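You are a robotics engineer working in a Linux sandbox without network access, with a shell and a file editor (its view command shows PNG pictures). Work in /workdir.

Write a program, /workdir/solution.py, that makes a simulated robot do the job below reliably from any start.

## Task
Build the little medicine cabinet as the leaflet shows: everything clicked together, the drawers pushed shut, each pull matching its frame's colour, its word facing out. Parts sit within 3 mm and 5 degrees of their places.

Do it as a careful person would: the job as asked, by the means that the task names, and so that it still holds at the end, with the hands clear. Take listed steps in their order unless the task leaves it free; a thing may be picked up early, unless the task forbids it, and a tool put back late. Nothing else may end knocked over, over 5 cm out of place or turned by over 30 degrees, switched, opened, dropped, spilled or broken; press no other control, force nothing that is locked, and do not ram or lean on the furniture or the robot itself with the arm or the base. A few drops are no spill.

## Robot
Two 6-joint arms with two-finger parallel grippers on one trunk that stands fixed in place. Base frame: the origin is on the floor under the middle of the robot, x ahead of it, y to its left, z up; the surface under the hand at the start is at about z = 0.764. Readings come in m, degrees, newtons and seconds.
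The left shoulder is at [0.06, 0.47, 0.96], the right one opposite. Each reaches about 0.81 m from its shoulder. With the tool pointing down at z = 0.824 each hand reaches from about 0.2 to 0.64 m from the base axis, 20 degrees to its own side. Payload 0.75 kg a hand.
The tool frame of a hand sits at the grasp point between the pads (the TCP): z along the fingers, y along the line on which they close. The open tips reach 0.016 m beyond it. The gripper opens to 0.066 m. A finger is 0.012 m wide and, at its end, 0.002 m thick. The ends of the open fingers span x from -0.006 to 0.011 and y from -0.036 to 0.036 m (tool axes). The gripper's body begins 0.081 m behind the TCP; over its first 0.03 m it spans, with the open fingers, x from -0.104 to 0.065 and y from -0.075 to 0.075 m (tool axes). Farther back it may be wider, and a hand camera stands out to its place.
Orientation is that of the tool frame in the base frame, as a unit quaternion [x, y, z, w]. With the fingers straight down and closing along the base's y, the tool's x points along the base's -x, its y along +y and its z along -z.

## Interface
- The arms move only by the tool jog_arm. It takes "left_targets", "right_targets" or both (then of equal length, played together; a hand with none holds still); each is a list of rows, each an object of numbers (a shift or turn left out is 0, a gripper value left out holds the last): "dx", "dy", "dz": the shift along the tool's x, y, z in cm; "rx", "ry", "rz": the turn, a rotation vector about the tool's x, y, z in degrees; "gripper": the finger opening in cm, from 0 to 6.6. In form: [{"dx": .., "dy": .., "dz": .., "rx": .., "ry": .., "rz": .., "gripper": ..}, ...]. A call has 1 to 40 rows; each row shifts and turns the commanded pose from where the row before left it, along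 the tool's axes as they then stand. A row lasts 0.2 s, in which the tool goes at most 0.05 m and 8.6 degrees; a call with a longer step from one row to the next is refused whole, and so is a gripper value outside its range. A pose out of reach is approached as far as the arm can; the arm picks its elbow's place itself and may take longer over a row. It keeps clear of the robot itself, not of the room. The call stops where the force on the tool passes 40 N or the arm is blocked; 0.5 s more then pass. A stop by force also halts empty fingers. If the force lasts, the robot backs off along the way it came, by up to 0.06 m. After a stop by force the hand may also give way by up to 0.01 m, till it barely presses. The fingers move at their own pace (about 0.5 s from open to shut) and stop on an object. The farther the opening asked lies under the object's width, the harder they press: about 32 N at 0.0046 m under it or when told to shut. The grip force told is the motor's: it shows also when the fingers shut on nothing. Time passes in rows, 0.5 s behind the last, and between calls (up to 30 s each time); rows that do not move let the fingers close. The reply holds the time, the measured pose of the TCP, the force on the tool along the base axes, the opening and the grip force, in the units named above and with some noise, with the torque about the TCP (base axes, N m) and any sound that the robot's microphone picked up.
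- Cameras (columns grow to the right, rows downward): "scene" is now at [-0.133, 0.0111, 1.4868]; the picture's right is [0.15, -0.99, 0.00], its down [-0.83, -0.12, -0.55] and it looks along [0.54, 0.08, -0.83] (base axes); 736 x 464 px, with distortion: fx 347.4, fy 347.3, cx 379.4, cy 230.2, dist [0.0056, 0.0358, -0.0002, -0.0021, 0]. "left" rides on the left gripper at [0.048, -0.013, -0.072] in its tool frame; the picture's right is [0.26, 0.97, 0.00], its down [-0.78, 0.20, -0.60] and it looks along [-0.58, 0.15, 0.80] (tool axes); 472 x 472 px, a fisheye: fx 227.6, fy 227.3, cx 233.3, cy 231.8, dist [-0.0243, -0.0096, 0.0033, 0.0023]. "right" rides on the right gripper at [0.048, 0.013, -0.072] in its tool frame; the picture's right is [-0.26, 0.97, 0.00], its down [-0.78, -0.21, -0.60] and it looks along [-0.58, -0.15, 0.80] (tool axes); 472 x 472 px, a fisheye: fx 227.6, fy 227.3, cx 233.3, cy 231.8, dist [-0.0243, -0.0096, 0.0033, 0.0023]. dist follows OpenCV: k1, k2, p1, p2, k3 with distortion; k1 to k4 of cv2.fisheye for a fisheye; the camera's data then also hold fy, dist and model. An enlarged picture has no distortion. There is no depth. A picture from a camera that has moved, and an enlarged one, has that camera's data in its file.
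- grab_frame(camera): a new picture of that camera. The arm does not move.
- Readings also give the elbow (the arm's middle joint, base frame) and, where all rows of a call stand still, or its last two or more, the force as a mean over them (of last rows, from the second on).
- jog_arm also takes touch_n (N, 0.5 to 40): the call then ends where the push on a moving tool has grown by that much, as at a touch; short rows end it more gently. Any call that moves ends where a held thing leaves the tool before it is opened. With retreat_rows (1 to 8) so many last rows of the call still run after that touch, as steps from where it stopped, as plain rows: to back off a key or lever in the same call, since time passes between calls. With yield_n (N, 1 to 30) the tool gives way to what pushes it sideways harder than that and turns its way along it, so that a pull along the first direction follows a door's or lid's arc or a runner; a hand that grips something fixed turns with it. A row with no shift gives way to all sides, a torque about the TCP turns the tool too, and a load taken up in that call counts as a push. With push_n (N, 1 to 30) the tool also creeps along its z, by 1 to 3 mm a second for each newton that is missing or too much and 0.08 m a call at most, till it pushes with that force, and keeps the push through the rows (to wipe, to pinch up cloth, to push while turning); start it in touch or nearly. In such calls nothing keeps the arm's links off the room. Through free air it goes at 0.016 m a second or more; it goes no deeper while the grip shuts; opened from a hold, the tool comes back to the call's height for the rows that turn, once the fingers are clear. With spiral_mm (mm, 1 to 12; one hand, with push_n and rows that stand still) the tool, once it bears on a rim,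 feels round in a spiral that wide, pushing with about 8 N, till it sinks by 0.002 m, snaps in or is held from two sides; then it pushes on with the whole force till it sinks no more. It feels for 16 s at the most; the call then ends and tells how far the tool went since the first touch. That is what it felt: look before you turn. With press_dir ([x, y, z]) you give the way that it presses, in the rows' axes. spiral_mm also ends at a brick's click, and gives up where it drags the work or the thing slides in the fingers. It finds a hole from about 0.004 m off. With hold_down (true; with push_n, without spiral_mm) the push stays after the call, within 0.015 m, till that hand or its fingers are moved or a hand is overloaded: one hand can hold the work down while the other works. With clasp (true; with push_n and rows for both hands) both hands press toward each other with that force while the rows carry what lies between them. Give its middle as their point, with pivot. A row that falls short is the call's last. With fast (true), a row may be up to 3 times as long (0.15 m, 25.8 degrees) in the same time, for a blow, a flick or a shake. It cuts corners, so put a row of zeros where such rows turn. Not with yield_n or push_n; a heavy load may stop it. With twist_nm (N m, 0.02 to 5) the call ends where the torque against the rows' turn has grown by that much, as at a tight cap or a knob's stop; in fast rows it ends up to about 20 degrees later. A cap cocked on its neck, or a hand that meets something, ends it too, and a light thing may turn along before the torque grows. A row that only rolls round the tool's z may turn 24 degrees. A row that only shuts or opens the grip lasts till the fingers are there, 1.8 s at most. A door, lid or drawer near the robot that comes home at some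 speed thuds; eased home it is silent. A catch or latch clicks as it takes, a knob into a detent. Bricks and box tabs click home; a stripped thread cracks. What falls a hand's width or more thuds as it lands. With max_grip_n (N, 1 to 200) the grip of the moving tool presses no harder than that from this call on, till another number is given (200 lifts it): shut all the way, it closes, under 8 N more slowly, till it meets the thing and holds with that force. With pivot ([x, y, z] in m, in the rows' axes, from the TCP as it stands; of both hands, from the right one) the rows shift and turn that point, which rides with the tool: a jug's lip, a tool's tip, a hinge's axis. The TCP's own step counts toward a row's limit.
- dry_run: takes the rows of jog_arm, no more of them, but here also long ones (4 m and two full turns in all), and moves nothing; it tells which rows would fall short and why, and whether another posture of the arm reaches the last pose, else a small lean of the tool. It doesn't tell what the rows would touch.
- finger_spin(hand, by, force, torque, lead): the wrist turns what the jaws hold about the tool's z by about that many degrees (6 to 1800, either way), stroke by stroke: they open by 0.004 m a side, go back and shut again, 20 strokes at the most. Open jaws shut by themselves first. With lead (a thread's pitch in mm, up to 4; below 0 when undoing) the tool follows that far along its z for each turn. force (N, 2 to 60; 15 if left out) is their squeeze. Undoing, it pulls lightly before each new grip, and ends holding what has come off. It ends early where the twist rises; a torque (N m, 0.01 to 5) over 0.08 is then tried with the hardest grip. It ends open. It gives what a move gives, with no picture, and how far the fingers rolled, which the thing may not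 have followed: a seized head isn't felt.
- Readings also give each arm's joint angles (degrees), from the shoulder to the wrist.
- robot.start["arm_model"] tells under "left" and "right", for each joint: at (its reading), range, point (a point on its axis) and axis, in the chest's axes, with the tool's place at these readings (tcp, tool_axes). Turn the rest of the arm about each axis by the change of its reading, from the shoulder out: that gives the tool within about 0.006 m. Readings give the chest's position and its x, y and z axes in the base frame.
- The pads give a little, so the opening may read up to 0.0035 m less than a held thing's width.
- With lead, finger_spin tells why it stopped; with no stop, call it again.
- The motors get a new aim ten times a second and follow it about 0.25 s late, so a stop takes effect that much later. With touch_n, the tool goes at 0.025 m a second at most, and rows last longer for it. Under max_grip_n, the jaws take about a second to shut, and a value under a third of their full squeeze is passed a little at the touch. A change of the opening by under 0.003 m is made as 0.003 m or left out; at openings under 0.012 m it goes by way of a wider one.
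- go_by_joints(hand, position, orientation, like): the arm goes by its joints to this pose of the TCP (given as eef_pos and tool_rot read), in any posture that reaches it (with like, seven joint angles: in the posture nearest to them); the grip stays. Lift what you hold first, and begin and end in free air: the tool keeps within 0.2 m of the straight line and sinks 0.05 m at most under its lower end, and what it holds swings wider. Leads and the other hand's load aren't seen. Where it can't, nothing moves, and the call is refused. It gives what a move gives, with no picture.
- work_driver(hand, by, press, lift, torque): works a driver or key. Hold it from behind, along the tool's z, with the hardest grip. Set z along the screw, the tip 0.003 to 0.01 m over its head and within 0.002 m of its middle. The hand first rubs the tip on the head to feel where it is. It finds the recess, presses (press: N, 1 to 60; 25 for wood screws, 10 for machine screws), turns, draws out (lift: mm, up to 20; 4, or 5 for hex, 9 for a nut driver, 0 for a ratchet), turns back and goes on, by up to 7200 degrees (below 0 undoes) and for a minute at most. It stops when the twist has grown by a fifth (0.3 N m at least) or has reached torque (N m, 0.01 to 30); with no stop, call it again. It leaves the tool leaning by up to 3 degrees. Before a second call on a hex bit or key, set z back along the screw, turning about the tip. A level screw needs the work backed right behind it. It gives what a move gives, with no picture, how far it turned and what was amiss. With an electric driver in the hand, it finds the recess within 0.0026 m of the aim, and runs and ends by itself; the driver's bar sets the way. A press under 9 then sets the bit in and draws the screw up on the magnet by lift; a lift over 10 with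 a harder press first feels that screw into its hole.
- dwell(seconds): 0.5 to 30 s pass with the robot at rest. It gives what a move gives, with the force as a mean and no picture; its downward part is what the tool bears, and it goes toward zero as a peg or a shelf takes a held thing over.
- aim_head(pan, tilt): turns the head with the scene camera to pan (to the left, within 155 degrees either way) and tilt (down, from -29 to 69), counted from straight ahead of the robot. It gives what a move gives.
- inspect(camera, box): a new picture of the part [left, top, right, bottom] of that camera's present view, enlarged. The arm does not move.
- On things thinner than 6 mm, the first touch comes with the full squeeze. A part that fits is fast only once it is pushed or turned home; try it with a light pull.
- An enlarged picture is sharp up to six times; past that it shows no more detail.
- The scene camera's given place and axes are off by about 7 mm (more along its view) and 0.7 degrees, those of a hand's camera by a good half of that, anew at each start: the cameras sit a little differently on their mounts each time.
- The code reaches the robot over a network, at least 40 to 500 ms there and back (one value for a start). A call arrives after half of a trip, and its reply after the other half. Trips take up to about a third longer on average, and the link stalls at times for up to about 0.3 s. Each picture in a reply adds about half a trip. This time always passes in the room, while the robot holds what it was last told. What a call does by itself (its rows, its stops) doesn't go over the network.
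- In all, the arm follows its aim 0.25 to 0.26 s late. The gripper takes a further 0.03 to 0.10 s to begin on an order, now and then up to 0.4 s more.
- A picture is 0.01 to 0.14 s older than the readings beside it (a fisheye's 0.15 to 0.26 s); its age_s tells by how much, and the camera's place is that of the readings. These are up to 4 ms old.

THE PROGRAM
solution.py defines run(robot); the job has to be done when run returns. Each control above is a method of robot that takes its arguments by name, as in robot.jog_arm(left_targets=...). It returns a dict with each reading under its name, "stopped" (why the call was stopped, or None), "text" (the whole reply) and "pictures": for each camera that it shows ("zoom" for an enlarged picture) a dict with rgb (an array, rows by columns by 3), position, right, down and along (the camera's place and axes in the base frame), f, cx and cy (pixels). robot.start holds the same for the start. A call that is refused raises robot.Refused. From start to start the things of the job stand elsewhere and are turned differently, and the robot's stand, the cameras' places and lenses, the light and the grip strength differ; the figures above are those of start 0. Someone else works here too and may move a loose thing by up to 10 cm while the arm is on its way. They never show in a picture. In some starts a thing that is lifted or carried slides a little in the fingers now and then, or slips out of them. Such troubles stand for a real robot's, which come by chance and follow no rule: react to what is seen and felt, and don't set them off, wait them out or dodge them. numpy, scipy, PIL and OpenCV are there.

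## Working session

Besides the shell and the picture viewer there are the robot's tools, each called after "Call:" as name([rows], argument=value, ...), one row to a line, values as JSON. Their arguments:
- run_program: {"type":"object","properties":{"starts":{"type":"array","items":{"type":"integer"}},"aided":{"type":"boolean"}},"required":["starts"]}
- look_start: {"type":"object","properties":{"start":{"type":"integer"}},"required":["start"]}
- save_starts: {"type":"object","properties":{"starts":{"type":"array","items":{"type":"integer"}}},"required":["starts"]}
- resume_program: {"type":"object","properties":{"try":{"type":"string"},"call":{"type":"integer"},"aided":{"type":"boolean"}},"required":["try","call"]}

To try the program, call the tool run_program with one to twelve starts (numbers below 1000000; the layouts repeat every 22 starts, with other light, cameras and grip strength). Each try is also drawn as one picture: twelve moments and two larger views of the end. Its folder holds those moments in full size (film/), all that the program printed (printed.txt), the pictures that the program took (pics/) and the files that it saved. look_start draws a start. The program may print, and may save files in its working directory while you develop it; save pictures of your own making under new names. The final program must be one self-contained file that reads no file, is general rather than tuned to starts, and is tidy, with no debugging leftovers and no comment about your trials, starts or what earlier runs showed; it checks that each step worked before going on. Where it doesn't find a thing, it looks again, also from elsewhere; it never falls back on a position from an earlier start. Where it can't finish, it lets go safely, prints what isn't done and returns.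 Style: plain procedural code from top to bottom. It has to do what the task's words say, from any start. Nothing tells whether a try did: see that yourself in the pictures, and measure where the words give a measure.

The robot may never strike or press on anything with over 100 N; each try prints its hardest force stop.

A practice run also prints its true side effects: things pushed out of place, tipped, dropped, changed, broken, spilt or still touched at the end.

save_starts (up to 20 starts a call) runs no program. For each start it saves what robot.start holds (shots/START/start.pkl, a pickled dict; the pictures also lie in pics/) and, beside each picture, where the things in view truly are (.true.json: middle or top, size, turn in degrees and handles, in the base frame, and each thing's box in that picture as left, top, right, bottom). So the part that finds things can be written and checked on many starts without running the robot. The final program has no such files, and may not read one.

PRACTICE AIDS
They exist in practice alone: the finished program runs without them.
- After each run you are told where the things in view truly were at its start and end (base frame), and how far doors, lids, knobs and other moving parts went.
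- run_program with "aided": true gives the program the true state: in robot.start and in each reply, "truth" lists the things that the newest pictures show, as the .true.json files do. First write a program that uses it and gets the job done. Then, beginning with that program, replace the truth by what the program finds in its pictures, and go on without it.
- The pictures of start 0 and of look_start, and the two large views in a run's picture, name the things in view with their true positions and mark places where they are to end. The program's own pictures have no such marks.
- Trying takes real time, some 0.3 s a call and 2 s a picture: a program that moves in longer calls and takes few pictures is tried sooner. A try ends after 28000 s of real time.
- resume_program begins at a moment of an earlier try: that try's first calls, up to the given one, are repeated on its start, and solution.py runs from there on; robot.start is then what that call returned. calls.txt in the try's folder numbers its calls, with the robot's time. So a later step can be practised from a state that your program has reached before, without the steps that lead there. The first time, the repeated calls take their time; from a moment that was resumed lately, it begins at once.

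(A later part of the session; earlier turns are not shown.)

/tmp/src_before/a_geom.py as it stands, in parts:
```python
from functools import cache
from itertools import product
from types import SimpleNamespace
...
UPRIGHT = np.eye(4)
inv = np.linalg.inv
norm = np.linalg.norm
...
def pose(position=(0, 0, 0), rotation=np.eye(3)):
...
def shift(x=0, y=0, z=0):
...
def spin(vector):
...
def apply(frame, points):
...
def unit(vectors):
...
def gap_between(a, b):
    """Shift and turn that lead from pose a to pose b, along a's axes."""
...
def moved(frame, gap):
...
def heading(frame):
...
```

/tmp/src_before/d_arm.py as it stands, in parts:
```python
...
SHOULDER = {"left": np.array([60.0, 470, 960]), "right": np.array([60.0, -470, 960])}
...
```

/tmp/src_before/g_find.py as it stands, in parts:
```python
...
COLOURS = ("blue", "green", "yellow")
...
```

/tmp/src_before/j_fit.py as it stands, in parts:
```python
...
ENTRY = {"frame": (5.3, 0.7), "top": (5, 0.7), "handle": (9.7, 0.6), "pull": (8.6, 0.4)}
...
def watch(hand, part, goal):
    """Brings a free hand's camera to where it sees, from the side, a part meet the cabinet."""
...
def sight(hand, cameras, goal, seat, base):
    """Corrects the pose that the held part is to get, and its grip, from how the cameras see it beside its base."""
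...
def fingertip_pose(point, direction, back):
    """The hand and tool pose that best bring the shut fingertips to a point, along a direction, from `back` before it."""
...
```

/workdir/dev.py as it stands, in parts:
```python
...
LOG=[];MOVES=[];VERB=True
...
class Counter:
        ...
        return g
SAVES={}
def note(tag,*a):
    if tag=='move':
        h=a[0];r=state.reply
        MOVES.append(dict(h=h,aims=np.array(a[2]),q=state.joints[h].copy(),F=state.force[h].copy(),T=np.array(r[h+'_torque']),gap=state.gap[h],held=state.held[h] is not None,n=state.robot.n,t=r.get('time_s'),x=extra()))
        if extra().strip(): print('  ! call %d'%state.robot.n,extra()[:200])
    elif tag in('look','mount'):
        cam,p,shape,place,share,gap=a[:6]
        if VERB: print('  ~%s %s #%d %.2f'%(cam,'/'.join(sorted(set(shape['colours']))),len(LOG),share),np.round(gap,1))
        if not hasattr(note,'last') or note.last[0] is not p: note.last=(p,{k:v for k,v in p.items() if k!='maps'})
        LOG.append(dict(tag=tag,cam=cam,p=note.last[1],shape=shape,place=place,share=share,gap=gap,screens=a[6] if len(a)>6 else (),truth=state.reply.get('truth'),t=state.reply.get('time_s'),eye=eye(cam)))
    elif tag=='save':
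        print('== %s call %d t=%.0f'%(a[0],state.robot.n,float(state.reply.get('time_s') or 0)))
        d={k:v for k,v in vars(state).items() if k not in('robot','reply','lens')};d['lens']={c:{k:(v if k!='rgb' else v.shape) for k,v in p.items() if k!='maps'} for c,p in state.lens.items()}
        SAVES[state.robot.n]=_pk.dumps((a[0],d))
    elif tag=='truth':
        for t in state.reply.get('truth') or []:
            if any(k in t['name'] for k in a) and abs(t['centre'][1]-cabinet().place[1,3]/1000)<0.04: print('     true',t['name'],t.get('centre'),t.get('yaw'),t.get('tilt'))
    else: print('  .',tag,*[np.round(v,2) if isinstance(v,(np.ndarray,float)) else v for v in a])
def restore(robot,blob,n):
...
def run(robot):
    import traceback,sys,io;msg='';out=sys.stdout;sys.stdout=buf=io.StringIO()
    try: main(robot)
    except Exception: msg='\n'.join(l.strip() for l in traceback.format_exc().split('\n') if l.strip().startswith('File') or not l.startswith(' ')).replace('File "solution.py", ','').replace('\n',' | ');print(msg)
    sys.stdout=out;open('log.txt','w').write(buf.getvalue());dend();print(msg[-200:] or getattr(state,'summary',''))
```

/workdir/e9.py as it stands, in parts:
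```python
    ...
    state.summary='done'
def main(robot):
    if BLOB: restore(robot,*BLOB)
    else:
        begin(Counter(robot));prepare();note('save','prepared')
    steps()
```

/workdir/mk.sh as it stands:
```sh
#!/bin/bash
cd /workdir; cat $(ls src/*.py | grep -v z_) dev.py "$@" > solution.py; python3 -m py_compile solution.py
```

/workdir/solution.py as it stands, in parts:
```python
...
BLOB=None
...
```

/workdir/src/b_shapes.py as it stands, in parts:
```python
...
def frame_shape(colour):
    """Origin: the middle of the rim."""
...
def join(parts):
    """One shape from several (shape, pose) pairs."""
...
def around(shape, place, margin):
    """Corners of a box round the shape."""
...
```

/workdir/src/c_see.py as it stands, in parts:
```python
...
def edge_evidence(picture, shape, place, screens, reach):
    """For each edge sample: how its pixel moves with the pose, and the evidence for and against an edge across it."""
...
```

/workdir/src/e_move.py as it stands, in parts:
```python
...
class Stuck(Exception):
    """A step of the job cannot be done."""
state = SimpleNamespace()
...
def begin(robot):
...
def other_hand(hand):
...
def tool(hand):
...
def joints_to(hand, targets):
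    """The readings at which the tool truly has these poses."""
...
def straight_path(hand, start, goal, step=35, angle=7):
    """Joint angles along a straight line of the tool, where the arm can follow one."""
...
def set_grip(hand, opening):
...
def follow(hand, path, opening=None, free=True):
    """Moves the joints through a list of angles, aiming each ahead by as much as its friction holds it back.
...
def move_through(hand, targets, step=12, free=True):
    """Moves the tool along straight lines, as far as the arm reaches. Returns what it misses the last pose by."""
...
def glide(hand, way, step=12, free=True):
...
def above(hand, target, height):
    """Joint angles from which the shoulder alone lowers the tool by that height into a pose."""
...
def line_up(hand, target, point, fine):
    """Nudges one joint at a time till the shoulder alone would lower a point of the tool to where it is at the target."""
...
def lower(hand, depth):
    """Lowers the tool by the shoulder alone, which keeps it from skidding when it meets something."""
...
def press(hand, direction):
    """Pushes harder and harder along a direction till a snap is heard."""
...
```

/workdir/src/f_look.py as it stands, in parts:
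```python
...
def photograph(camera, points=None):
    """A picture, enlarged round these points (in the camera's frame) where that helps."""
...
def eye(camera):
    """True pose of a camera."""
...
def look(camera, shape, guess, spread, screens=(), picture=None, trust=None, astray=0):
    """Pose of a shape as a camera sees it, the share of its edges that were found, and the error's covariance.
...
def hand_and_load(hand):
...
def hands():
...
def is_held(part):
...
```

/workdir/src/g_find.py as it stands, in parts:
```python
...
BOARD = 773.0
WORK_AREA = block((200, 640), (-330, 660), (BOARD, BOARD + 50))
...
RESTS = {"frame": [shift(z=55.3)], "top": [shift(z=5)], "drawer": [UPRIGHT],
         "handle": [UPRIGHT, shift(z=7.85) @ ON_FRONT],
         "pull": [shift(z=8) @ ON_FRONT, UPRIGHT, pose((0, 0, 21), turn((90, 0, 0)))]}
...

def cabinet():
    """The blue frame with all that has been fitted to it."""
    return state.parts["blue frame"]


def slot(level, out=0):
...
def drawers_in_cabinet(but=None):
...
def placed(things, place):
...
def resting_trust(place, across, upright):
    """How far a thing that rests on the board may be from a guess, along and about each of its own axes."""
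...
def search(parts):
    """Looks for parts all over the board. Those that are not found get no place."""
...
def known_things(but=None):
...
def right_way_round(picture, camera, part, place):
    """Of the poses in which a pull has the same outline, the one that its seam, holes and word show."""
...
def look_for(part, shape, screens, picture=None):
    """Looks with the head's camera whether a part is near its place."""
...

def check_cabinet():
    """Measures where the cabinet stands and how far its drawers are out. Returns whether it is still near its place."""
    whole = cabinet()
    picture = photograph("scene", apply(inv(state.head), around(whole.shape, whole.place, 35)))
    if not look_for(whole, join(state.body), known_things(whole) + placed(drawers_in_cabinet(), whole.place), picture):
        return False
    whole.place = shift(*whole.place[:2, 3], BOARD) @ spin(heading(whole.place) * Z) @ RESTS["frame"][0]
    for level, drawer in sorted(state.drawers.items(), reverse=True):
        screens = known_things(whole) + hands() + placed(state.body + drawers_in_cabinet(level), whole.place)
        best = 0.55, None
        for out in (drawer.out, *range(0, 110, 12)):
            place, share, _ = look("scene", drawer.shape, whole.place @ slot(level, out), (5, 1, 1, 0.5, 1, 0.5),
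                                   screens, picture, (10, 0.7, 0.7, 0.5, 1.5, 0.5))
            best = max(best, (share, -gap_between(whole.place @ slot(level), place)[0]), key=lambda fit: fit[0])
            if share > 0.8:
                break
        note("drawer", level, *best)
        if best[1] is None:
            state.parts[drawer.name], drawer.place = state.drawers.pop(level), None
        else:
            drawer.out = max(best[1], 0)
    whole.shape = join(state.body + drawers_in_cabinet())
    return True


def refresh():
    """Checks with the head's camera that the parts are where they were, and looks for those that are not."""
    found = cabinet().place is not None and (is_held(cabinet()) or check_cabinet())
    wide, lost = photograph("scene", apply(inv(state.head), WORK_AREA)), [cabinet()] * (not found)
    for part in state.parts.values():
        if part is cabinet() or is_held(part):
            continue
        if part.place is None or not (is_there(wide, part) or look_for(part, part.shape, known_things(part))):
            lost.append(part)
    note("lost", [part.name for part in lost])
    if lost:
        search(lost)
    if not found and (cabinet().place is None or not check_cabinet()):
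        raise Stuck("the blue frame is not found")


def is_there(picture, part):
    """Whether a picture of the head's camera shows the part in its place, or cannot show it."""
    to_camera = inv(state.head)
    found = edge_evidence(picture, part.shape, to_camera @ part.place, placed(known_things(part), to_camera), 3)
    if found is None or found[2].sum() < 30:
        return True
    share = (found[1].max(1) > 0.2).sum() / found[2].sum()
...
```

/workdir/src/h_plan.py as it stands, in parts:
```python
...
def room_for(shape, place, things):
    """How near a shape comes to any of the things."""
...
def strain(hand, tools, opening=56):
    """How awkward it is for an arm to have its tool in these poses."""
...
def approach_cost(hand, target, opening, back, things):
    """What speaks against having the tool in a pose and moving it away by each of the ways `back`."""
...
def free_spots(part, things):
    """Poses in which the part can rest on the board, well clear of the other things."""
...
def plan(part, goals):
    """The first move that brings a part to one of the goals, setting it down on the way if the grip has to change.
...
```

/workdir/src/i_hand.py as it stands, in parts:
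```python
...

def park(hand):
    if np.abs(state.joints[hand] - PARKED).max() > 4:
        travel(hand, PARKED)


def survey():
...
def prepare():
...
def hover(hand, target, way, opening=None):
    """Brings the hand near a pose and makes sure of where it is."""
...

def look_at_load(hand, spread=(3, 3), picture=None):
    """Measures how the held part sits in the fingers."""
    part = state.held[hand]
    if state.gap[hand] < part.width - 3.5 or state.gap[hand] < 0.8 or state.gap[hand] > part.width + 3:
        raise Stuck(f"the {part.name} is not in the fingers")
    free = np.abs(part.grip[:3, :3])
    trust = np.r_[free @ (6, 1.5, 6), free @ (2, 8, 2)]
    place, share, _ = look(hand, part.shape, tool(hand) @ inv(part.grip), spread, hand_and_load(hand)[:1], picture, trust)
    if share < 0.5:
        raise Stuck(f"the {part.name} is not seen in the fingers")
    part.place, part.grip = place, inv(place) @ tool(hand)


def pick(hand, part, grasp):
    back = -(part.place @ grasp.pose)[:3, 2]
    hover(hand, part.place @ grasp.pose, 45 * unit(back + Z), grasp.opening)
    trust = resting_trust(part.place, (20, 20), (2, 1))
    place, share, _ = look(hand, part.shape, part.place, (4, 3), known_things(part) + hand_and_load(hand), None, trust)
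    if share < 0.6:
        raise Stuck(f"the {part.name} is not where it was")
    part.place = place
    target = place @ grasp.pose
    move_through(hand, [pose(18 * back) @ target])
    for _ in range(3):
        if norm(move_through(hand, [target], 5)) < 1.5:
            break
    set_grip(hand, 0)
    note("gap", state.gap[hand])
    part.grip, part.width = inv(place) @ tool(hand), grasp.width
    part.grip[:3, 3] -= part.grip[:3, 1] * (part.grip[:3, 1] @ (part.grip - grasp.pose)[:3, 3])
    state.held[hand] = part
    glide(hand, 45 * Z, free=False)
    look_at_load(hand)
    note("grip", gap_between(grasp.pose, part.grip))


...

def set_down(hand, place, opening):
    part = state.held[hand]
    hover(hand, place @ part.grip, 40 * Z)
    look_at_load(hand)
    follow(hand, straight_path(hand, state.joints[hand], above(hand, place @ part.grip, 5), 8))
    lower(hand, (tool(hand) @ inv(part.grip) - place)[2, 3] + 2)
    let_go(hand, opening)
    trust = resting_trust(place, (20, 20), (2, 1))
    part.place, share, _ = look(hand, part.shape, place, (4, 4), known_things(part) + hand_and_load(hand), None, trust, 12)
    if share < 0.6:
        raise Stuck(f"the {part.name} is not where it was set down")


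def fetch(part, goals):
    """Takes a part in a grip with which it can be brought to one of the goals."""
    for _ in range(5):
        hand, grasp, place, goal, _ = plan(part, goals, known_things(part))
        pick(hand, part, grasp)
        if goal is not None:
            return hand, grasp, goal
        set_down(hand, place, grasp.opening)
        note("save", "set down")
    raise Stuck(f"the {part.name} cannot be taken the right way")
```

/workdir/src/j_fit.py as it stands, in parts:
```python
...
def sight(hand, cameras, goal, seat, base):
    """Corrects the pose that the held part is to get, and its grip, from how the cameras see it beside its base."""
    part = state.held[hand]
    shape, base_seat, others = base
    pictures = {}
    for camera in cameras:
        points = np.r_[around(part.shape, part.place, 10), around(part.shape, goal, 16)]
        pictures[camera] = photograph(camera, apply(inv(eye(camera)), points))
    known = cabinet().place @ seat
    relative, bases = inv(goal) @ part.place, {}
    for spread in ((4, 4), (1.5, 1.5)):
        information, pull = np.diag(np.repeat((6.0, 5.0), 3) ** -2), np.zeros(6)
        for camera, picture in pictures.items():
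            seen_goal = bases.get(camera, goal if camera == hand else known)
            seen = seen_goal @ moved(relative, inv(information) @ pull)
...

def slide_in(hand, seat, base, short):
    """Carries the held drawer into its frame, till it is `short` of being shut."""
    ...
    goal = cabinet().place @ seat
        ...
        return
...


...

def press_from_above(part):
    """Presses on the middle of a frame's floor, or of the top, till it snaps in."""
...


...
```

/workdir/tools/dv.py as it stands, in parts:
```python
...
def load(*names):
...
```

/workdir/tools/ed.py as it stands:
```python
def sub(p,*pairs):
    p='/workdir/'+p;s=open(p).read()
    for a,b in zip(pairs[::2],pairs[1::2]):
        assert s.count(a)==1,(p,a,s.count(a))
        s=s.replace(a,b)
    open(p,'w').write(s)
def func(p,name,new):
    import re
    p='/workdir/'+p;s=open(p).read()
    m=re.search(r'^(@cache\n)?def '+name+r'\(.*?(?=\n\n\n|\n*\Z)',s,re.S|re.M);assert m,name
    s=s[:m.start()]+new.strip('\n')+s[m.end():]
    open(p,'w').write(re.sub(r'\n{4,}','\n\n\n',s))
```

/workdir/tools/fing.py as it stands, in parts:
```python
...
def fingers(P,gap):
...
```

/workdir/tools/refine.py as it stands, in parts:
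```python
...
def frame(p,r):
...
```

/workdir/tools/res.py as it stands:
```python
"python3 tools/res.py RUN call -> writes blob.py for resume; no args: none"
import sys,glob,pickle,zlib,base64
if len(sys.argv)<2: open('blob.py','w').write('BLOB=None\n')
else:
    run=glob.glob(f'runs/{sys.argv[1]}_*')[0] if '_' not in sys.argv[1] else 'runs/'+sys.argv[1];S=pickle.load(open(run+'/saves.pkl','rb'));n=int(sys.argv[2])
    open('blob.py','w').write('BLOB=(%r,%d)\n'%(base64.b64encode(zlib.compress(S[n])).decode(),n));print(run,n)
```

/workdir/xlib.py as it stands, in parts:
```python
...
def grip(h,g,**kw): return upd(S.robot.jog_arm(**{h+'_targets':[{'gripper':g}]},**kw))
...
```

```bash
cd /workdir && python3 - <<'E'
import sys;sys.path.insert(0,'tools')
from ed import *
func('src/g_find.py','check_cabinet','''
def check_cabinet():
    """Measures where the cabinet stands. Returns whether it is still near its place."""
    whole = cabinet()
    whole.picture = photograph("scene", apply(inv(state.head), around(whole.shape, whole.place, 35)))
    found = look_for(whole, join(state.body), known_things(whole) + placed(drawers_in_cabinet(), whole.place), whole.picture)
    whole.place = shift(*whole.place[:2, 3], BOARD) @ spin(heading(whole.place) * Z) @ RESTS["frame"][0]
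    return found


def check_drawers():
    """Measures how far the cabinet's drawers are out. One that is gone becomes a loose part again."""
    whole = cabinet()
    for level, drawer in sorted(state.drawers.items(), reverse=True):
        screens = known_things(whole) + hands() + placed(state.body + drawers_in_cabinet(level), whole.place)
        if share_shown(whole.picture, drawer.shape, whole.place @ slot(level, drawer.out), screens) is None:
            continue
        best = 0.55, None
        for out in (drawer.out, *range(0, 110, 12)):
            place, share, _ = look("scene", drawer.shape, whole.place @ slot(level, out), (5, 1, 1, 0.5, 1, 0.5),
                                   screens, whole.picture, (10, 0.7, 0.7, 0.5, 1.5, 0.5))
            best = max(best, (share, -gap_between(whole.place @ slot(level), place)[0]), key=lambda fit: fit[0])
            if share > 0.8:
                break
        note("drawer", level, *best)
        if best[1] is None:
            state.parts[drawer.name], drawer.place = state.drawers.pop(level), None
        else:
            drawer.out = max(best[1], 0)
    whole.shape, whole.picture = join(state.body + drawers_in_cabinet()), None
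''')
func('src/g_find.py','refresh','''
def refresh():
    """Checks with the head's camera that the parts are where they were, and looks for those that are not."""
    if cabinet().place is None or not check_cabinet():
        cabinet().place = None
    else:
        check_drawers()
    wide = photograph("scene", apply(inv(state.head), WORK_AREA))
    for part in state.parts.values():
        if part.place is not None and part is not cabinet() and not is_held(part):
            share = share_shown(wide, part.shape, part.place, known_things(part))
            if share is not None and share < 0.7 and not look_for(part, part.shape, known_things(part)):
                part.place = None
    lost = [part for part in state.parts.values() if part.place is None]
    note("lost", [part.name for part in lost])
    if lost:
        search(lost)
    if any(part is cabinet() for part in lost):
        if cabinet().place is None or not check_cabinet():
            raise Stuck("the blue frame is not found")
        check_drawers()
''')
func('src/g_find.py','is_there','''
def share_shown(picture, shape, place, screens):
    """The share of a shape's edges that a picture of the head's camera shows in place, or None if it is hidden."""
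    to_camera = inv(state.head)
    found = edge_evidence(picture, shape, to_camera @ place, placed(screens, to_camera), 3)
    if found is None or found[2].sum() < 30:
        return None
    note("there", shape["colours"][0], (found[1].max(1) > 0.2).sum() / found[2].sum())
    return (found[1].max(1) > 0.2).sum() / found[2].sum()
''')
# ---- hand
func('src/i_hand.py','look_at_load','''
def check_grip(hand):
    part = state.held[hand]
    if not max(part.grasp.width - 3.5, 0.8) < state.gap[hand] < part.grasp.width + 3:
        raise Stuck(f"the {part.name} is not in the fingers")


def look_at_load(hand):
    """Measures how the held part sits in the fingers. Returns whether it is seen there."""
    part = state.held[hand]
    picture = photograph(hand, around(part.shape, inv(eye(hand)) @ part.place, 10))
    check_grip(hand)
    free = np.abs(part.grip[:3, :3])
    best = 0.55, None
    for slide, tilt in ((3, 3), (7, 14)):
        spread, trust = (np.r_[free @ (k * slide, 1.5, k * slide), free @ (2, k * tilt, 2)] for k in (1, 2.3))
        place, share, _ = look(hand, part.shape, part.place, spread, hand_and_load(hand)[:1], picture, trust)
        best = max(best, (share, place), key=lambda fit: fit[0])
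        if share > 0.75:
            break
    if best[1] is not None:
        part.place, part.grip = best[1], inv(best[1]) @ tool(hand)
    return best[1] is not None
''')
sub('src/i_hand.py','''known_things(part) + hand_and_load(hand), None, trust)
    if share < 0.6:
        raise Stuck(f"the {part.name} is not where it was")''','''known_things(part) + hand_and_load(hand), None, trust, 12)
    if share < 0.65:
        raise Stuck(f"the {part.name} is not where it was")
    note("faces", part, place)''',
'part.grip, part.width = inv(place) @ tool(hand), grasp.width','part.grip, part.grasp = inv(place) @ tool(hand), grasp',
'''    glide(hand, 45 * Z, free=False)
    look_at_load(hand)
''','''    check_grip(hand)
    glide(hand, 45 * Z, free=False)
    if not look_at_load(hand):
        raise Stuck(f"the {part.name} is not seen in the fingers")
''',
'''        park(hand)


# ----''','''        park(hand)
    state.ready = True


# ----''')
func('src/i_hand.py','let_go','''
def let_go(hand):
    """Opens the fingers and takes them away."""
    part, state.held[hand] = state.held[hand], None
    set_grip(hand, part.grasp.opening)
    glide(hand, -38 * tool(hand)[:3, 2] + 8 * Z, 6)
''')
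func('src/i_hand.py','set_down','''
def set_down(hand, place):
    part = state.held[hand]
    hover(hand, place @ part.grip, 40 * Z)
    look_at_load(hand)
    follow(hand, straight_path(hand, state.joints[hand], above(hand, place @ part.grip, 5), 8))
    lower(hand, (part.place - place)[2, 3] + 2)
    let_go(hand)
    trust = resting_trust(place, (20, 20), (2, 1))
    part.place, share, _ = look(hand, part.shape, place, (4, 4), known_things(part) + hand_and_load(hand), None, trust, 12)
    if share < 0.65:
        part.place = place
        raise Stuck(f"the {part.name} is not where it was set down")
''')
func('src/i_hand.py','fetch','''
def fetch(part, goals):
    """Takes a part in a grip with which it can be brought to one of the goals. Returns the hand and that goal."""
    for _ in range(6):
        hand, grasp, place, goal, _ = plan(part, goals)
        if not is_held(part):
            pick(hand, part, grasp)
        if goal is not None:
            return hand, goal
        set_down(hand, place)
        note("save", "set down")
    raise Stuck(f"the {part.name} cannot be taken the right way")


def put_at(part, places):
    """Sets a part down at whichever of these places is nearest and easiest."""
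    goals = [SimpleNamespace(place=place, way_out=35 * Z, cost=norm(gap_between(part.place, place)) / 150) for place in places]
    if not goals:
        raise Stuck(f"there is no room for the {part.name}")
    hand, goal = fetch(part, goals)
    set_down(hand, goal.place)
    park(hand)
''')
# ---- fitting
sub('src/j_fit.py','''def cabinet():
    return state.parts["blue frame"]


''','')
func('src/j_fit.py','drop_in','''
def cabinet_stays():
    before = cabinet().place
    if not check_cabinet() or norm((cabinet().place - before)[:3, 3]) > 15:
        raise Stuck("the cabinet is no longer where it was")


def drop_in(hand, seat, base):
    """Lowers the held part onto its base till it has caught there, and presses it home if it is a small one."""
    part = state.held[hand]
    entry, fine = ENTRY[part.kind]
    hover(hand, cabinet().place @ seat @ part.grip, (entry + 22) * Z)
    look_at_load(hand)
    cameras = [other_hand(hand)] * watch(other_hand(hand), part, shift(z=entry) @ cabinet().place @ seat)
    cameras += ["scene"] + [hand] * (part.kind == "pull")
    cabinet_stays()
    goal = sight(hand, cameras, cabinet().place @ seat, seat, base)
    state.snapped = False
    for _ in range(7):
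        follow(hand, straight_path(hand, state.joints[hand], joints_to(hand, shift(z=entry + 14) @ goal @ part.grip), 8))
        follow(hand, straight_path(hand, state.joints[hand], above(hand, shift(z=entry) @ goal @ part.grip, 5), 4))
        goal = sight(hand, cameras, goal, seat, base)
        note("truth", part.name.split()[0], "blue drawer frame")
        foot = inv(part.grip) @ shift(z=-50 * (part.kind == "frame"))
        line_up(hand, shift(z=entry) @ goal @ part.grip, foot, fine)
        lower(hand, (part.place - goal)[2, 3] - entry + 6)
        note("lowered", gap_between(shift(z=entry) @ goal, part.place), state.force[hand])
        if state.snapped:
            return
        goal = sight(hand, cameras, goal, seat, base)
        note("truth", part.name.split()[0], "blue drawer frame")
        miss = gap_between(shift(z=entry) @ goal, part.place)
        if miss[2] < -2 and norm(miss[:2]) < 2.5:
            if part.kind in ("frame", "top"):
                return
            press(hand, unit(0.2 * (part.kind == "pull") * cabinet().place[:3, 0] - Z))
            if state.snapped:
                return
    raise Stuck(f"the {part.name} does not go into its place")
''')
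func('src/j_fit.py','slide_in','''
def run_up(hand, goal):
    """Brings the held drawer's back end close before the middle of the frame's opening."""
    part, end, offset = state.held[hand], shift(x=110), np.zeros(6)
    for _ in range(6):
        move_through(hand, [moved(goal @ shift(x=x) @ end, offset) @ inv(end) @ part.grip for x in (-127, -114)], 5)
        miss = gap_between(goal @ shift(x=-114) @ end, part.place @ end)
        note("miss", miss)
        if (np.abs(miss) < (2.5, 1.3, 0.8, 1, 1.2, 1.2)).all():
            return
        offset -= 0.3 * miss


def slide_in(hand, level, short):
    """Carries the held drawer into its frame, till it is about `short` of being shut. Returns how far it is out."""
    part, seat, base = state.held[hand], slot(level) @ shift(z=1.9), (cabinet().shape, UPRIGHT, [])
    hover(hand, cabinet().place @ seat @ shift(x=-126) @ part.grip, 4 * Z)
    look_at_load(hand)
    cameras = [other_hand(hand)] * watch(other_hand(hand), part, cabinet().place @ seat @ shift(x=-115)) + ["scene", hand]
    cabinet_stays()
    goal = sight(hand, cameras, cabinet().place @ seat, seat, base)
    move_through(hand, [goal @ shift(x=x) @ part.grip for x in (-126, -116)], 5)
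    try:
        for _ in range(10):
            goal = sight(hand, cameras, goal, seat, base)
            out = -gap_between(goal, part.place)[0]
            note("truth", "small drawer", "blue drawer frame")
            if out < short + 4:
                return out
            if out > 107:
                run_up(hand, goal)
                glide(hand, (-gap_between(goal, part.place)[0] - 102) * goal[:3, 0], 2, free=False)
            else:
                move_through(hand, [goal @ shift(x=-max(out - 26, short)) @ part.grip], 4, free=False)
            before = cabinet().place
            check_cabinet()
            goal = cabinet().place @ inv(before) @ goal
        raise Stuck(f"the {part.name} does not go into its frame")
    except Stuck:
        move_through(hand, [goal @ shift(x=-126) @ part.grip], 5, free=False)
        raise
''')
sub('src/j_fit.py','''        pictures[camera] = photograph(camera, apply(inv(eye(camera)), points))
''','''        pictures[camera] = photograph(camera, apply(inv(eye(camera)), points))
    check_grip(hand)
''')
s=open('src/j_fit.py').read();s=s[:s.index('def press_from_above')].rstrip('\n')+'\n';open('src/j_fit.py','w').write(s)
open('src/k_job.py','w').write('''

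# ---------------------------------------------------------------- the leaflet's steps

STACK = {"green frame": 50, "yellow frame": 100, "top": 100, "handle": 102.5}
PULL_SEAT = shift(-14, 0, 3.5)
SHUT = 1.5


def loose(name):
    if state.parts[name].place is None:
        raise Stuck(f"the {name} is not found")
    return state.parts[name]


def press_from_above(part):
    """Presses on the middle of a frame's floor, or of the top, till it snaps in."""
    hand, target = fingertip_pose(apply(part.place, (0, 0, -46.5 if part.kind == "frame" else 2.5)), -Z, 60)
    if hand is None:
        raise Stuck(f"no hand reaches the {part.name} to press on it")
    hover(hand, target, 75 * Z, 0)
    cabinet_stays()
    move_through(hand, [shift(z=8) @ target])
    lower(hand, (tool(hand) - target)[2, 3] + 3)
    press(hand, -Z)
    glide(hand, 75 * Z)


def stack_on(name):
    """Clicks a frame, the top or the handle onto the cabinet."""
    part = loose(name)
    seats = [shift(z=STACK[name]) @ spin(yaw * Z) for yaw in (0, 180) if yaw == 0 or part.kind != "frame"]
    hand, goal = fetch(part, [SimpleNamespace(seat=seat, place=cabinet().place @ seat, way_out=35 * Z, cost=0) for seat in seats])
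    drop_in(hand, goal.seat, (cabinet().shape, UPRIGHT, []))
    let_go(hand)
    part.place = shift(z=2) @ cabinet().place @ goal.seat
    if not state.snapped:
        press_from_above(part)
    note("truth", part.kind, "blue drawer frame")
    if not state.snapped:
        raise Stuck(f"the {name} did not click in")
    del state.parts[name]
    state.body.append((part.shape, goal.seat))
    cabinet().shape = join(state.body)
    cabinet().grasps = [SimpleNamespace(**{**vars(grasp), "pose": goal.seat @ grasp.pose}) for grasp in part.grasps]


def drawer_goals(level):
    """Where the hand may let a drawer go. One that is left far out tips, unless the board is close below it."""
    place = cabinet().place
    return [SimpleNamespace(place=place @ slot(level, short), way_out=(short - 126) * place[:3, 0], cost=short / 30, short=short)
            for short in (34, 44, 54, 66, 80) if short < 60 or level == 0]


def put_in_drawer(level):
    """Puts whichever drawer is easiest to take into a frame."""
    drawers = [part for part in state.parts.values() if part.kind == "drawer"]
    drawers = [part for part in drawers if part.level == level] or [part for part in drawers if part.level is None]
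    options = []
    for part in [part for part in drawers if is_held(part)] or [part for part in drawers if part.place is not None]:
        with suppress(Stuck):
            options.append((plan(part, drawer_goals(level))[-1] - 20 * in_the_way(part), part))
    if not options:
        raise Stuck("no drawer is found that can be put in")
    part = min(options, key=lambda option: option[0])[1]
    hand, goal = fetch(part, drawer_goals(level))
    part.out = slide_in(hand, level, goal.short)
    state.drawers[level] = state.parts.pop(part.name)
    cabinet().shape = join(state.body + drawers_in_cabinet())
    let_go(hand)


def push_shut(level):
    """Pushes a drawer in by its front or its pull, as far as the hand can."""
    drawer, inward = state.drawers[level], cabinet().place[:3, 0]
    out, spot = drawer.out, (-3.3, 0, 26) if drawer.level is None else (-22, 0, 17)
    for left in (0, 0.3 * out, 0.6 * out):
        drawer.out = left
        cabinet().shape = join(state.body + drawers_in_cabinet())
        hand, target = fingertip_pose(apply(cabinet().place @ slot(level, left), spot), inward, out - left + 12)
        if hand is not None:
            break
    drawer.out = out
    cabinet().shape = join(state.body + drawers_in_cabinet())
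    if hand is None:
        raise Stuck(f"no hand reaches the {drawer.name} to push it shut")
    start = pose((left - out - 12) * inward) @ target
    hover(hand, start, 30 * Z - 5 * inward, 0)
    cabinet_stays()
    move_through(hand, [start], 6)
    move_through(hand, [pose(-4 * inward) @ target], 4, free=False)
    move_through(hand, [pose(2.5 * inward) @ target], 1.5, free=False)
    note("pushed", (tool(hand) - target)[:3, 3], state.force[hand])
    note("truth", "small drawer", "blue drawer frame")
    drawer.out = left
    glide(hand, -20 * inward + 20 * Z)


def fit_pull(level):
    """Clicks the pull of a frame's colour onto the ledge of its drawer."""
    part, drawer = loose(COLOURS[level] + " pull"), state.drawers[level]
    seat = slot(level, drawer.out)
    hand, _ = fetch(part, [SimpleNamespace(place=cabinet().place @ seat @ PULL_SEAT, way_out=35 * Z, cost=0)])
    drop_in(hand, seat @ PULL_SEAT, (drawer.shape, seat, state.body + drawers_in_cabinet(level)))
    del state.parts[part.name]
    drawer.shape, drawer.level = join([(drawer.shape, UPRIGHT), (part.shape, PULL_SEAT)]), level
    cabinet().shape = join(state.body + drawers_in_cabinet())
    let_go(hand)
    note("truth", "pull", "small drawer", "blue drawer frame")


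def steps_left():
    """What is still to do, in the leaflet's order: the words for each step, its function and what that takes."""
    steps = [(f"click the {name} on", stack_on, name) for name in STACK if name in state.parts]
    for level, colour in enumerate(COLOURS):
        if level not in state.drawers:
            steps.append((f"put a drawer into the {colour} frame", put_in_drawer, level))
        if level not in state.drawers or state.drawers[level].out > SHUT:
            steps.append((f"push the drawer in the {colour} frame shut", push_shut, level))
        if colour + " pull" in state.parts:
            steps.append((f"click the {colour} pull on", fit_pull, level))
    return steps


# ---------------------------------------------------------------- keeping the work in order

def in_the_way(part):
    return part is not cabinet() and part.place is not None and room_for(part.shape, part.place, [(ELBOW_ROOM, cabinet().place)]) < 0


def clear_hands():
    """Takes both hands out of the way, with what they still hold."""
    for hand in sorted(SHOULDER, key=lambda hand: state.held[hand] is not None):
        part = state.held[hand]
        if part is not None:
            try:
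                check_grip(hand)
            except Stuck:
                let_go(hand)
        park(hand)


def do_job():
    for _ in range(60):
        try:
            if not state.ready:
                prepare()
            clear_hands()
            refresh()
            note("save", "refreshed")
            if not steps_left():
                return
            _, step, what = steps_left()[0]
            note("step", _)
            step(what)
        except (Stuck, state.robot.Refused) as trouble:
            print(trouble)
            note("trouble", trouble)
''')
sub('src/a_geom.py','from functools import cache\n','from contextlib import suppress\nfrom functools import cache\n')
sub('dev.py','''    elif tag=='truth':''','''    elif tag=='trouble':
        TROUBLES.append(str(a[0]));print('!! TROUBLE',a[0],'call',state.robot.n)
        if len(TROUBLES)>=MAXT: raise RuntimeError('troubles')
    elif tag=='faces':
        if len(a)==2 and a[0].kind=='pull':
            w=right_way_round(LOG[-1]['p'],LOG[-1]['eye'],a[0],a[1]);print('  . hand sees pull','the same' if norm(gap_between(w,a[1]))<1 else 'FLIPPED')
        elif len(a)==1: print('  . faces',a[0])
    elif tag=='truth':''','SAVES={}\n','SAVES={};TROUBLES=[];MAXT=4\n',
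"print(msg[-200:] or getattr(state,'summary',''))","print(msg[-120:] or getattr(state,'summary',''),TROUBLES)",
"        SAVES[state.robot.n]=_pk.dumps((a[0],d))","        for p in state.parts.values(): p.picture=None\n        SAVES[state.robot.n]=_pk.dumps((a[0],d))")
open('e9.py','w').write('''def main(robot):
    if BLOB: restore(robot,*BLOB)
    else: begin(Counter(robot))
    do_job();state.summary='left: %s'%[s[0] for s in steps_left()]
''')
open('tools/plan_test.py','w').write('''"plan_test.py: feasibility of all goals for cabinet sites"
import sys,time;sys.path.insert(0,'tools')
from dv import *
g=load();exec(open('dev.py').read(),g);g['note']=lambda *a:None;globals().update({k:v for k,v in g.items() if not k.startswith('__')})
class R: start=pickle.load(open('shots/0/start.pkl','rb'))
def best(part,goals,things):
    opts=[]
    for goal in goals:
        T=goal.place@np.array([x.pose for x in part.grasps])
        for h in SHOULDER: opts+=[(c+x.cost+goal.cost,h,t,x,goal) for c,t,x in zip(strain(h,T),T,part.grasps) if c<np.inf]
    b=np.inf
    for c,h,t,x,goal in sorted(opts,key=lambda o:o[0]):
        if c>=b: break
        b=min(b,c+approach_cost(h,t,x.opening,[-30*t[:3,2],goal.way_out/2,goal.way_out],things))
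    return b
begin(R);P=dict(state.parts)
def site(x,y,yaw,by=220):
    state.board=np.array([(415+a,by+b,773) for a,b in((-170,-380),(170,-380),(170,380),(-170,380))])
    B=shift(x,y,773)@spin(yaw*Z)@RESTS['frame'][0];cabinet().place=B;body=[(frame_shape('blue'),UPRIGHT)];out=[]
    N=SimpleNamespace
    for name,z in STACK.items():
        seats=[shift(z=z)]+[shift(z=z)@spin(180*Z)]*('frame' not in name)
        out.append(best(P[name],[N(place=B@s,way_out=35*Z,cost=0) for s in seats],[(join(body),B)]));body.append((P[name].shape,shift(z=z)))
    for k,c in enumerate(COLOURS):
        out.append(best(P['first drawer'],drawer_goals(k),[(join(body),B)]));body.append((P['first drawer'].shape,slot(k)))
        out.append(best(P[c+' pull'],[N(place=B@slot(k)@PULL_SEAT,way_out=35*Z,cost=0)],[(join(body),B)]));body.append((P[c+' pull'].shape,slot(k)@PULL_SEAT))
    return np.array(out)
if __name__=='__main__':
    for x in eval(sys.argv[1]):
        for y in eval(sys.argv[2]):
            for yaw in eval(sys.argv[3]): c=site(x,y,yaw,120 if y<150 else 220);print(x,y,yaw,np.round(c,1),flush=True)
''')
E
time python3 tools/plan_test.py "(400,430,460,490,520)" "(20,120,220,300)" "(0,)"
```

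```text
400 20 0 [0.  0.  0.3 0.  3.1 inf 1.7 1.  1.7 0.8]
400 120 0 [0.  0.  0.3 0.  3.1 inf 1.7 1.  1.7 0.8]
400 220 0 [0.  0.  0.3 0.  3.1 inf 1.7 1.  1.6 0.8]
400 300 0 [0.  0.  0.3 0.1 3.1 inf 1.6 0.9 1.6 0.8]
430 20 0 [0.  0.  0.3 0.1 3.1 1.5 1.7 0.9 1.6 0.8]
430 120 0 [0.  0.  0.3 0.  3.1 1.8 1.7 0.9 1.6 0.8]
430 220 0 [0.  0.  0.3 0.  3.1 2.1 1.6 0.9 1.6 0.8]
430 300 0 [0.  0.  0.3 0.1 3.1 3.3 1.6 0.9 1.6 0.8]
460 20 0 [0.  0.1 0.4 0.2 3.  1.4 1.6 0.9 1.6 0.8]
460 120 0 [0.  0.  0.3 0.  3.1 1.5 1.6 0.9 1.6 0.8]
460 220 0 [0.  0.  0.3 0.  3.1 1.6 1.6 0.9 1.6 0.8]
460 300 0 [0.  0.  0.3 0.1 3.2 1.9 1.6 0.9 1.6 0.8]
490 20 0 [0.1 0.1 0.4 0.3 2.9 1.4 1.6 0.9 1.6 0.8]
490 120 0 [0.  0.  0.3 0.1 3.  1.5 1.6 0.9 1.6 0.8]
490 220 0 [0.  0.  0.3 0.1 3.1 1.6 1.6 0.9 1.6 0.8]
490 300 0 [0.  0.  0.3 0.1 3.2 1.9 1.6 0.9 1.6 0.8]
520 20 0 [0.1 0.2 0.6 0.5 2.8 1.4 1.6 0.9 1.6 0.8]
520 120 0 [0.  0.  0.3 0.2 2.8 1.5 1.6 0.9 1.6 0.8]
520 220 0 [0.  0.  0.3 0.1 2.8 1.6 1.6 0.9 1.6 0.8]
520 300 0 [0.  0.  0.3 0.1 3.  2.  1.6 0.9 1.6 0.8]
real	2m41.318s
user	4m56.507s
sys	0m0.258s
```

```bash
cd /workdir && python3 - <<'E'
import sys;sys.path.insert(0,'tools')
from ed import *
func('src/k_job.py','put_in_drawer','''
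def put_in_drawer(level):
    """Puts whichever drawer is easiest to take into a frame. One that has its pull goes only into that pull's frame."""
    drawers = [part for part in state.parts.values() if part.kind == "drawer"]
    options = []
    for part in [part for part in drawers if part.level == level] or [part for part in drawers if part.level is None]:
        with suppress(Stuck):
            options.append((plan(loose(part.name), drawer_goals(level))[-1], part))
    if not options:
        raise Stuck("no drawer is found that can be put in")
    part = min(options, key=lambda option: option[0])[1]
    hand, goal = fetch(part, drawer_goals(level))
    part.out = slide_in(hand, level, goal.short)
    state.drawers[level] = state.parts.pop(part.name)
    cabinet().shape = join(state.body + drawers_in_cabinet())
    let_go(hand)
''')
func('src/k_job.py','in_the_way','''
def within_reach(place):
    """Whether the hands can do all steps on a cabinet that stands here."""
    return 432 < place[0, 3] < 525 and 20 < place[1, 3] < 310 and abs(heading(place)) < 12


def make_room(step):
    """Sets down what a hand still holds, brings the cabinet within reach, or clears the board before it.

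    Returns whether something had to be moved.
    """
    whole = cabinet()
    others = [part for part in state.parts.values() if part is not whole and part.place is not None]
    for part in others:
        if is_held(part):
            put_at(part, free_spots(part, known_things(part)))
            return True
    if is_held(whole) or (step is not push_shut and not within_reach(whole.place)):
        put_at(whole, [spot for spot in free_spots(whole, known_things(whole))
                       if all(within_reach(shift(k, k) @ spot) for k in (-12, 12))])
        return True
    for part in others:
        if step is not stack_on and room_for(part.shape, part.place, [(ELBOW_ROOM, whole.place)]) < 0:
            put_at(part, free_spots(part, known_things(part)))
            return True
    return False
''')
sub('src/k_job.py','''            note("step", _)
            step(what)
''','''            note("step", _)
            if not make_room(step):
                step(what)
''')
sub('src/g_find.py','''    if cabinet().place is None or not check_cabinet():
        cabinet().place = None
    else:
        check_drawers()
''','''    if not is_held(cabinet()):
        if cabinet().place is not None and check_cabinet():
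            check_drawers()
        else:
            cabinet().place = None
''')
E
python3 tools/res.py; ./mk.sh blob.py e9.py
```

```text
(no output)
```

Call:
run_program(starts=[3,4], aided=true)

```text
start 3: the program ran to its end; ended at 1704 s after 805 calls; force stops 0; side effects: none; picture: runs/028_start3/film.png
truly, at the start (base frame, m): blue drawer frame middle [0.445, 0.22, 0.801], turned -90.0 degrees; small drawer middle [0.34, 0.515, 0.794], turned -90.0 degrees; small drawer middle [0.34, 0.37, 0.794], turned -90.0 degrees; small drawer middle [0.34, 0.07, 0.794], turned -90.0 degrees; green drawer frame middle [0.505, 0.37, 0.8], turned -90.0 degrees; yellow drawer frame middle [0.505, 0.515, 0.8], turned -90.0 degrees; cabinet top middle [0.505, 0.07, 0.783], turned -90.0 degrees; carrying handle middle [0.54, -0.07, 0.794], turned -90.0 degrees; blue drawer pull middle [0.419, -0.043, 0.781], turned -48.0 degrees; green drawer pull middle [0.487, -0.108, 0.781], turned -54.0 degrees; yellow drawer pull middle [0.283, -0.094, 0.781], turned 108.0 degrees; medicine cabinet kit board middle [0.415, 0.22, 0.768], turned -90.0 degrees; medicine cabinet leaflet middle [0.703, 0.21, 0.897], turned -92.0 degrees
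truly, at the end (base frame, m): blue drawer frame middle [0.504, 0.237, 0.801], turned -89.0 degrees; small drawer middle [0.489, 0.237, 0.904], turned -89.0 degrees; small drawer middle [0.489, 0.238, 0.853], turned -89.0 degrees; small drawer middle [0.489, 0.238, 0.803], turned -89.0 degrees; green drawer frame middle [0.504, 0.237, 0.852], turned -89.0 degrees; yellow drawer frame middle [0.504, 0.237, 0.902], turned -89.0 degrees; cabinet top middle [0.504, 0.237, 0.935], turned -89.0 degrees; carrying handle middle [0.504, 0.237, 0.954], turned -89.0 degrees; blue drawer pull middle [0.432, 0.237, 0.797], turned -89.0 degrees; green drawer pull middle [0.432, 0.237, 0.847], turned -89.0 degrees; yellow drawer pull middle [0.431, 0.237, 0.897], turned -89.0 degrees; yellow t-shirt middle [0.377, -0.427, 0.775], its own corners (two of the hem, then the upper outer ends) [[0.486, -0.4, 0.777], [0.485, -0.475, 0.772], [0.406, -0.494, 0.773], [0.406, -0.364, 0.775]], the middle of its top edge [0.488, -0.423, 0.773], 29% lying open; right tool box catch middle [0.638, -0.427, 0.896], turned to 0.0 degrees (shut 0.0, open 100.0); medicine cabinet kit board middle [0.415, 0.22, 0.768], turned -90.0 degrees
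truly, parts that move: right tool box catch turns from 0 (shut) to 100 (open) degrees: 0 at the start, 0 to 0 on the way, 0 at the end
left: [] []

start 4: the program ran to its end; ended at 289 s after 151 calls; force stops 0; side effects: none; picture: runs/028_start4/film.png
truly, at the start (base frame, m): blue drawer frame middle [0.445, 0.12, 0.801], turned -90.0 degrees; small drawer middle [0.34, 0.415, 0.794], turned -90.0 degrees; small drawer middle [0.34, 0.27, 0.794], turned -90.0 degrees; small drawer middle [0.302, -0.056, 0.794], turned -178.0 degrees; green drawer frame middle [0.505, 0.27, 0.8], turned -90.0 degrees; yellow drawer frame middle [0.505, 0.415, 0.8], turned -90.0 degrees; cabinet top middle [0.505, -0.03, 0.783], turned -90.0 degrees; carrying handle middle [0.54, -0.17, 0.794], turned -90.0 degrees; blue drawer pull middle [0.393, -0.079, 0.781], turned 136.0 degrees; green drawer pull middle [0.445, -0.128, 0.781], turned 76.0 degrees; yellow drawer pull middle [0.306, -0.183, 0.781], turned -108.0 degrees; medicine cabinet kit board middle [0.415, 0.12, 0.768], turned -90.0 degrees; medicine cabinet leaflet middle [0.704, 0.134, 0.897], turned -89.0 degrees
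truly, at the end (base frame, m): blue drawer frame middle [0.445, 0.121, 0.801], turned -90.0 degrees; small drawer middle [0.34, 0.415, 0.794], turned -90.0 degrees; small drawer middle [0.34, 0.27, 0.794], turned -90.0 degrees; small drawer middle [0.302, -0.056, 0.794], turned -178.0 degrees; green drawer frame middle [0.445, 0.121, 0.852], turned -90.0 degrees; yellow drawer frame middle [0.445, 0.121, 0.902], turned -90.0 degrees; cabinet top middle [0.454, -0.077, 0.795], turned -96.0 degrees; carrying handle middle [0.54, -0.17, 0.794], turned -90.0 degrees; blue drawer pull middle [0.393, -0.079, 0.781], turned 136.0 degrees; green drawer pull middle [0.437, -0.136, 0.781], turned 74.0 degrees; yellow drawer pull middle [0.306, -0.183, 0.781], turned -108.0 degrees; yellow t-shirt middle [0.377, -0.527, 0.775], its own corners (two of the hem, then the upper outer ends) [[0.486, -0.5, 0.777], [0.485, -0.575, 0.772], [0.406, -0.594, 0.773], [0.406, -0.464, 0.775]], the middle of its top edge [0.488, -0.523, 0.773], 29% lying open; right tool box catch middle [0.638, -0.527, 0.896], turned to 0.0 degrees (shut 0.0, open 100.0)
truly, parts that move: right tool box catch turns from 0 (shut) to 100 (open) degrees: 0 at the start, 0 to 0 on the way, 0 at the end
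 last): | line 1864, in run | line 1871, in main | line 1808, in do_job | line 1847, in note | RuntimeError: troubles |  ['the right arm was stopped: stopped in row 5 (right hand): the held thing left the tool; the commanded pose is now the measured one', 'the top is not found', 'the top is not found', 'the top is not found']
```

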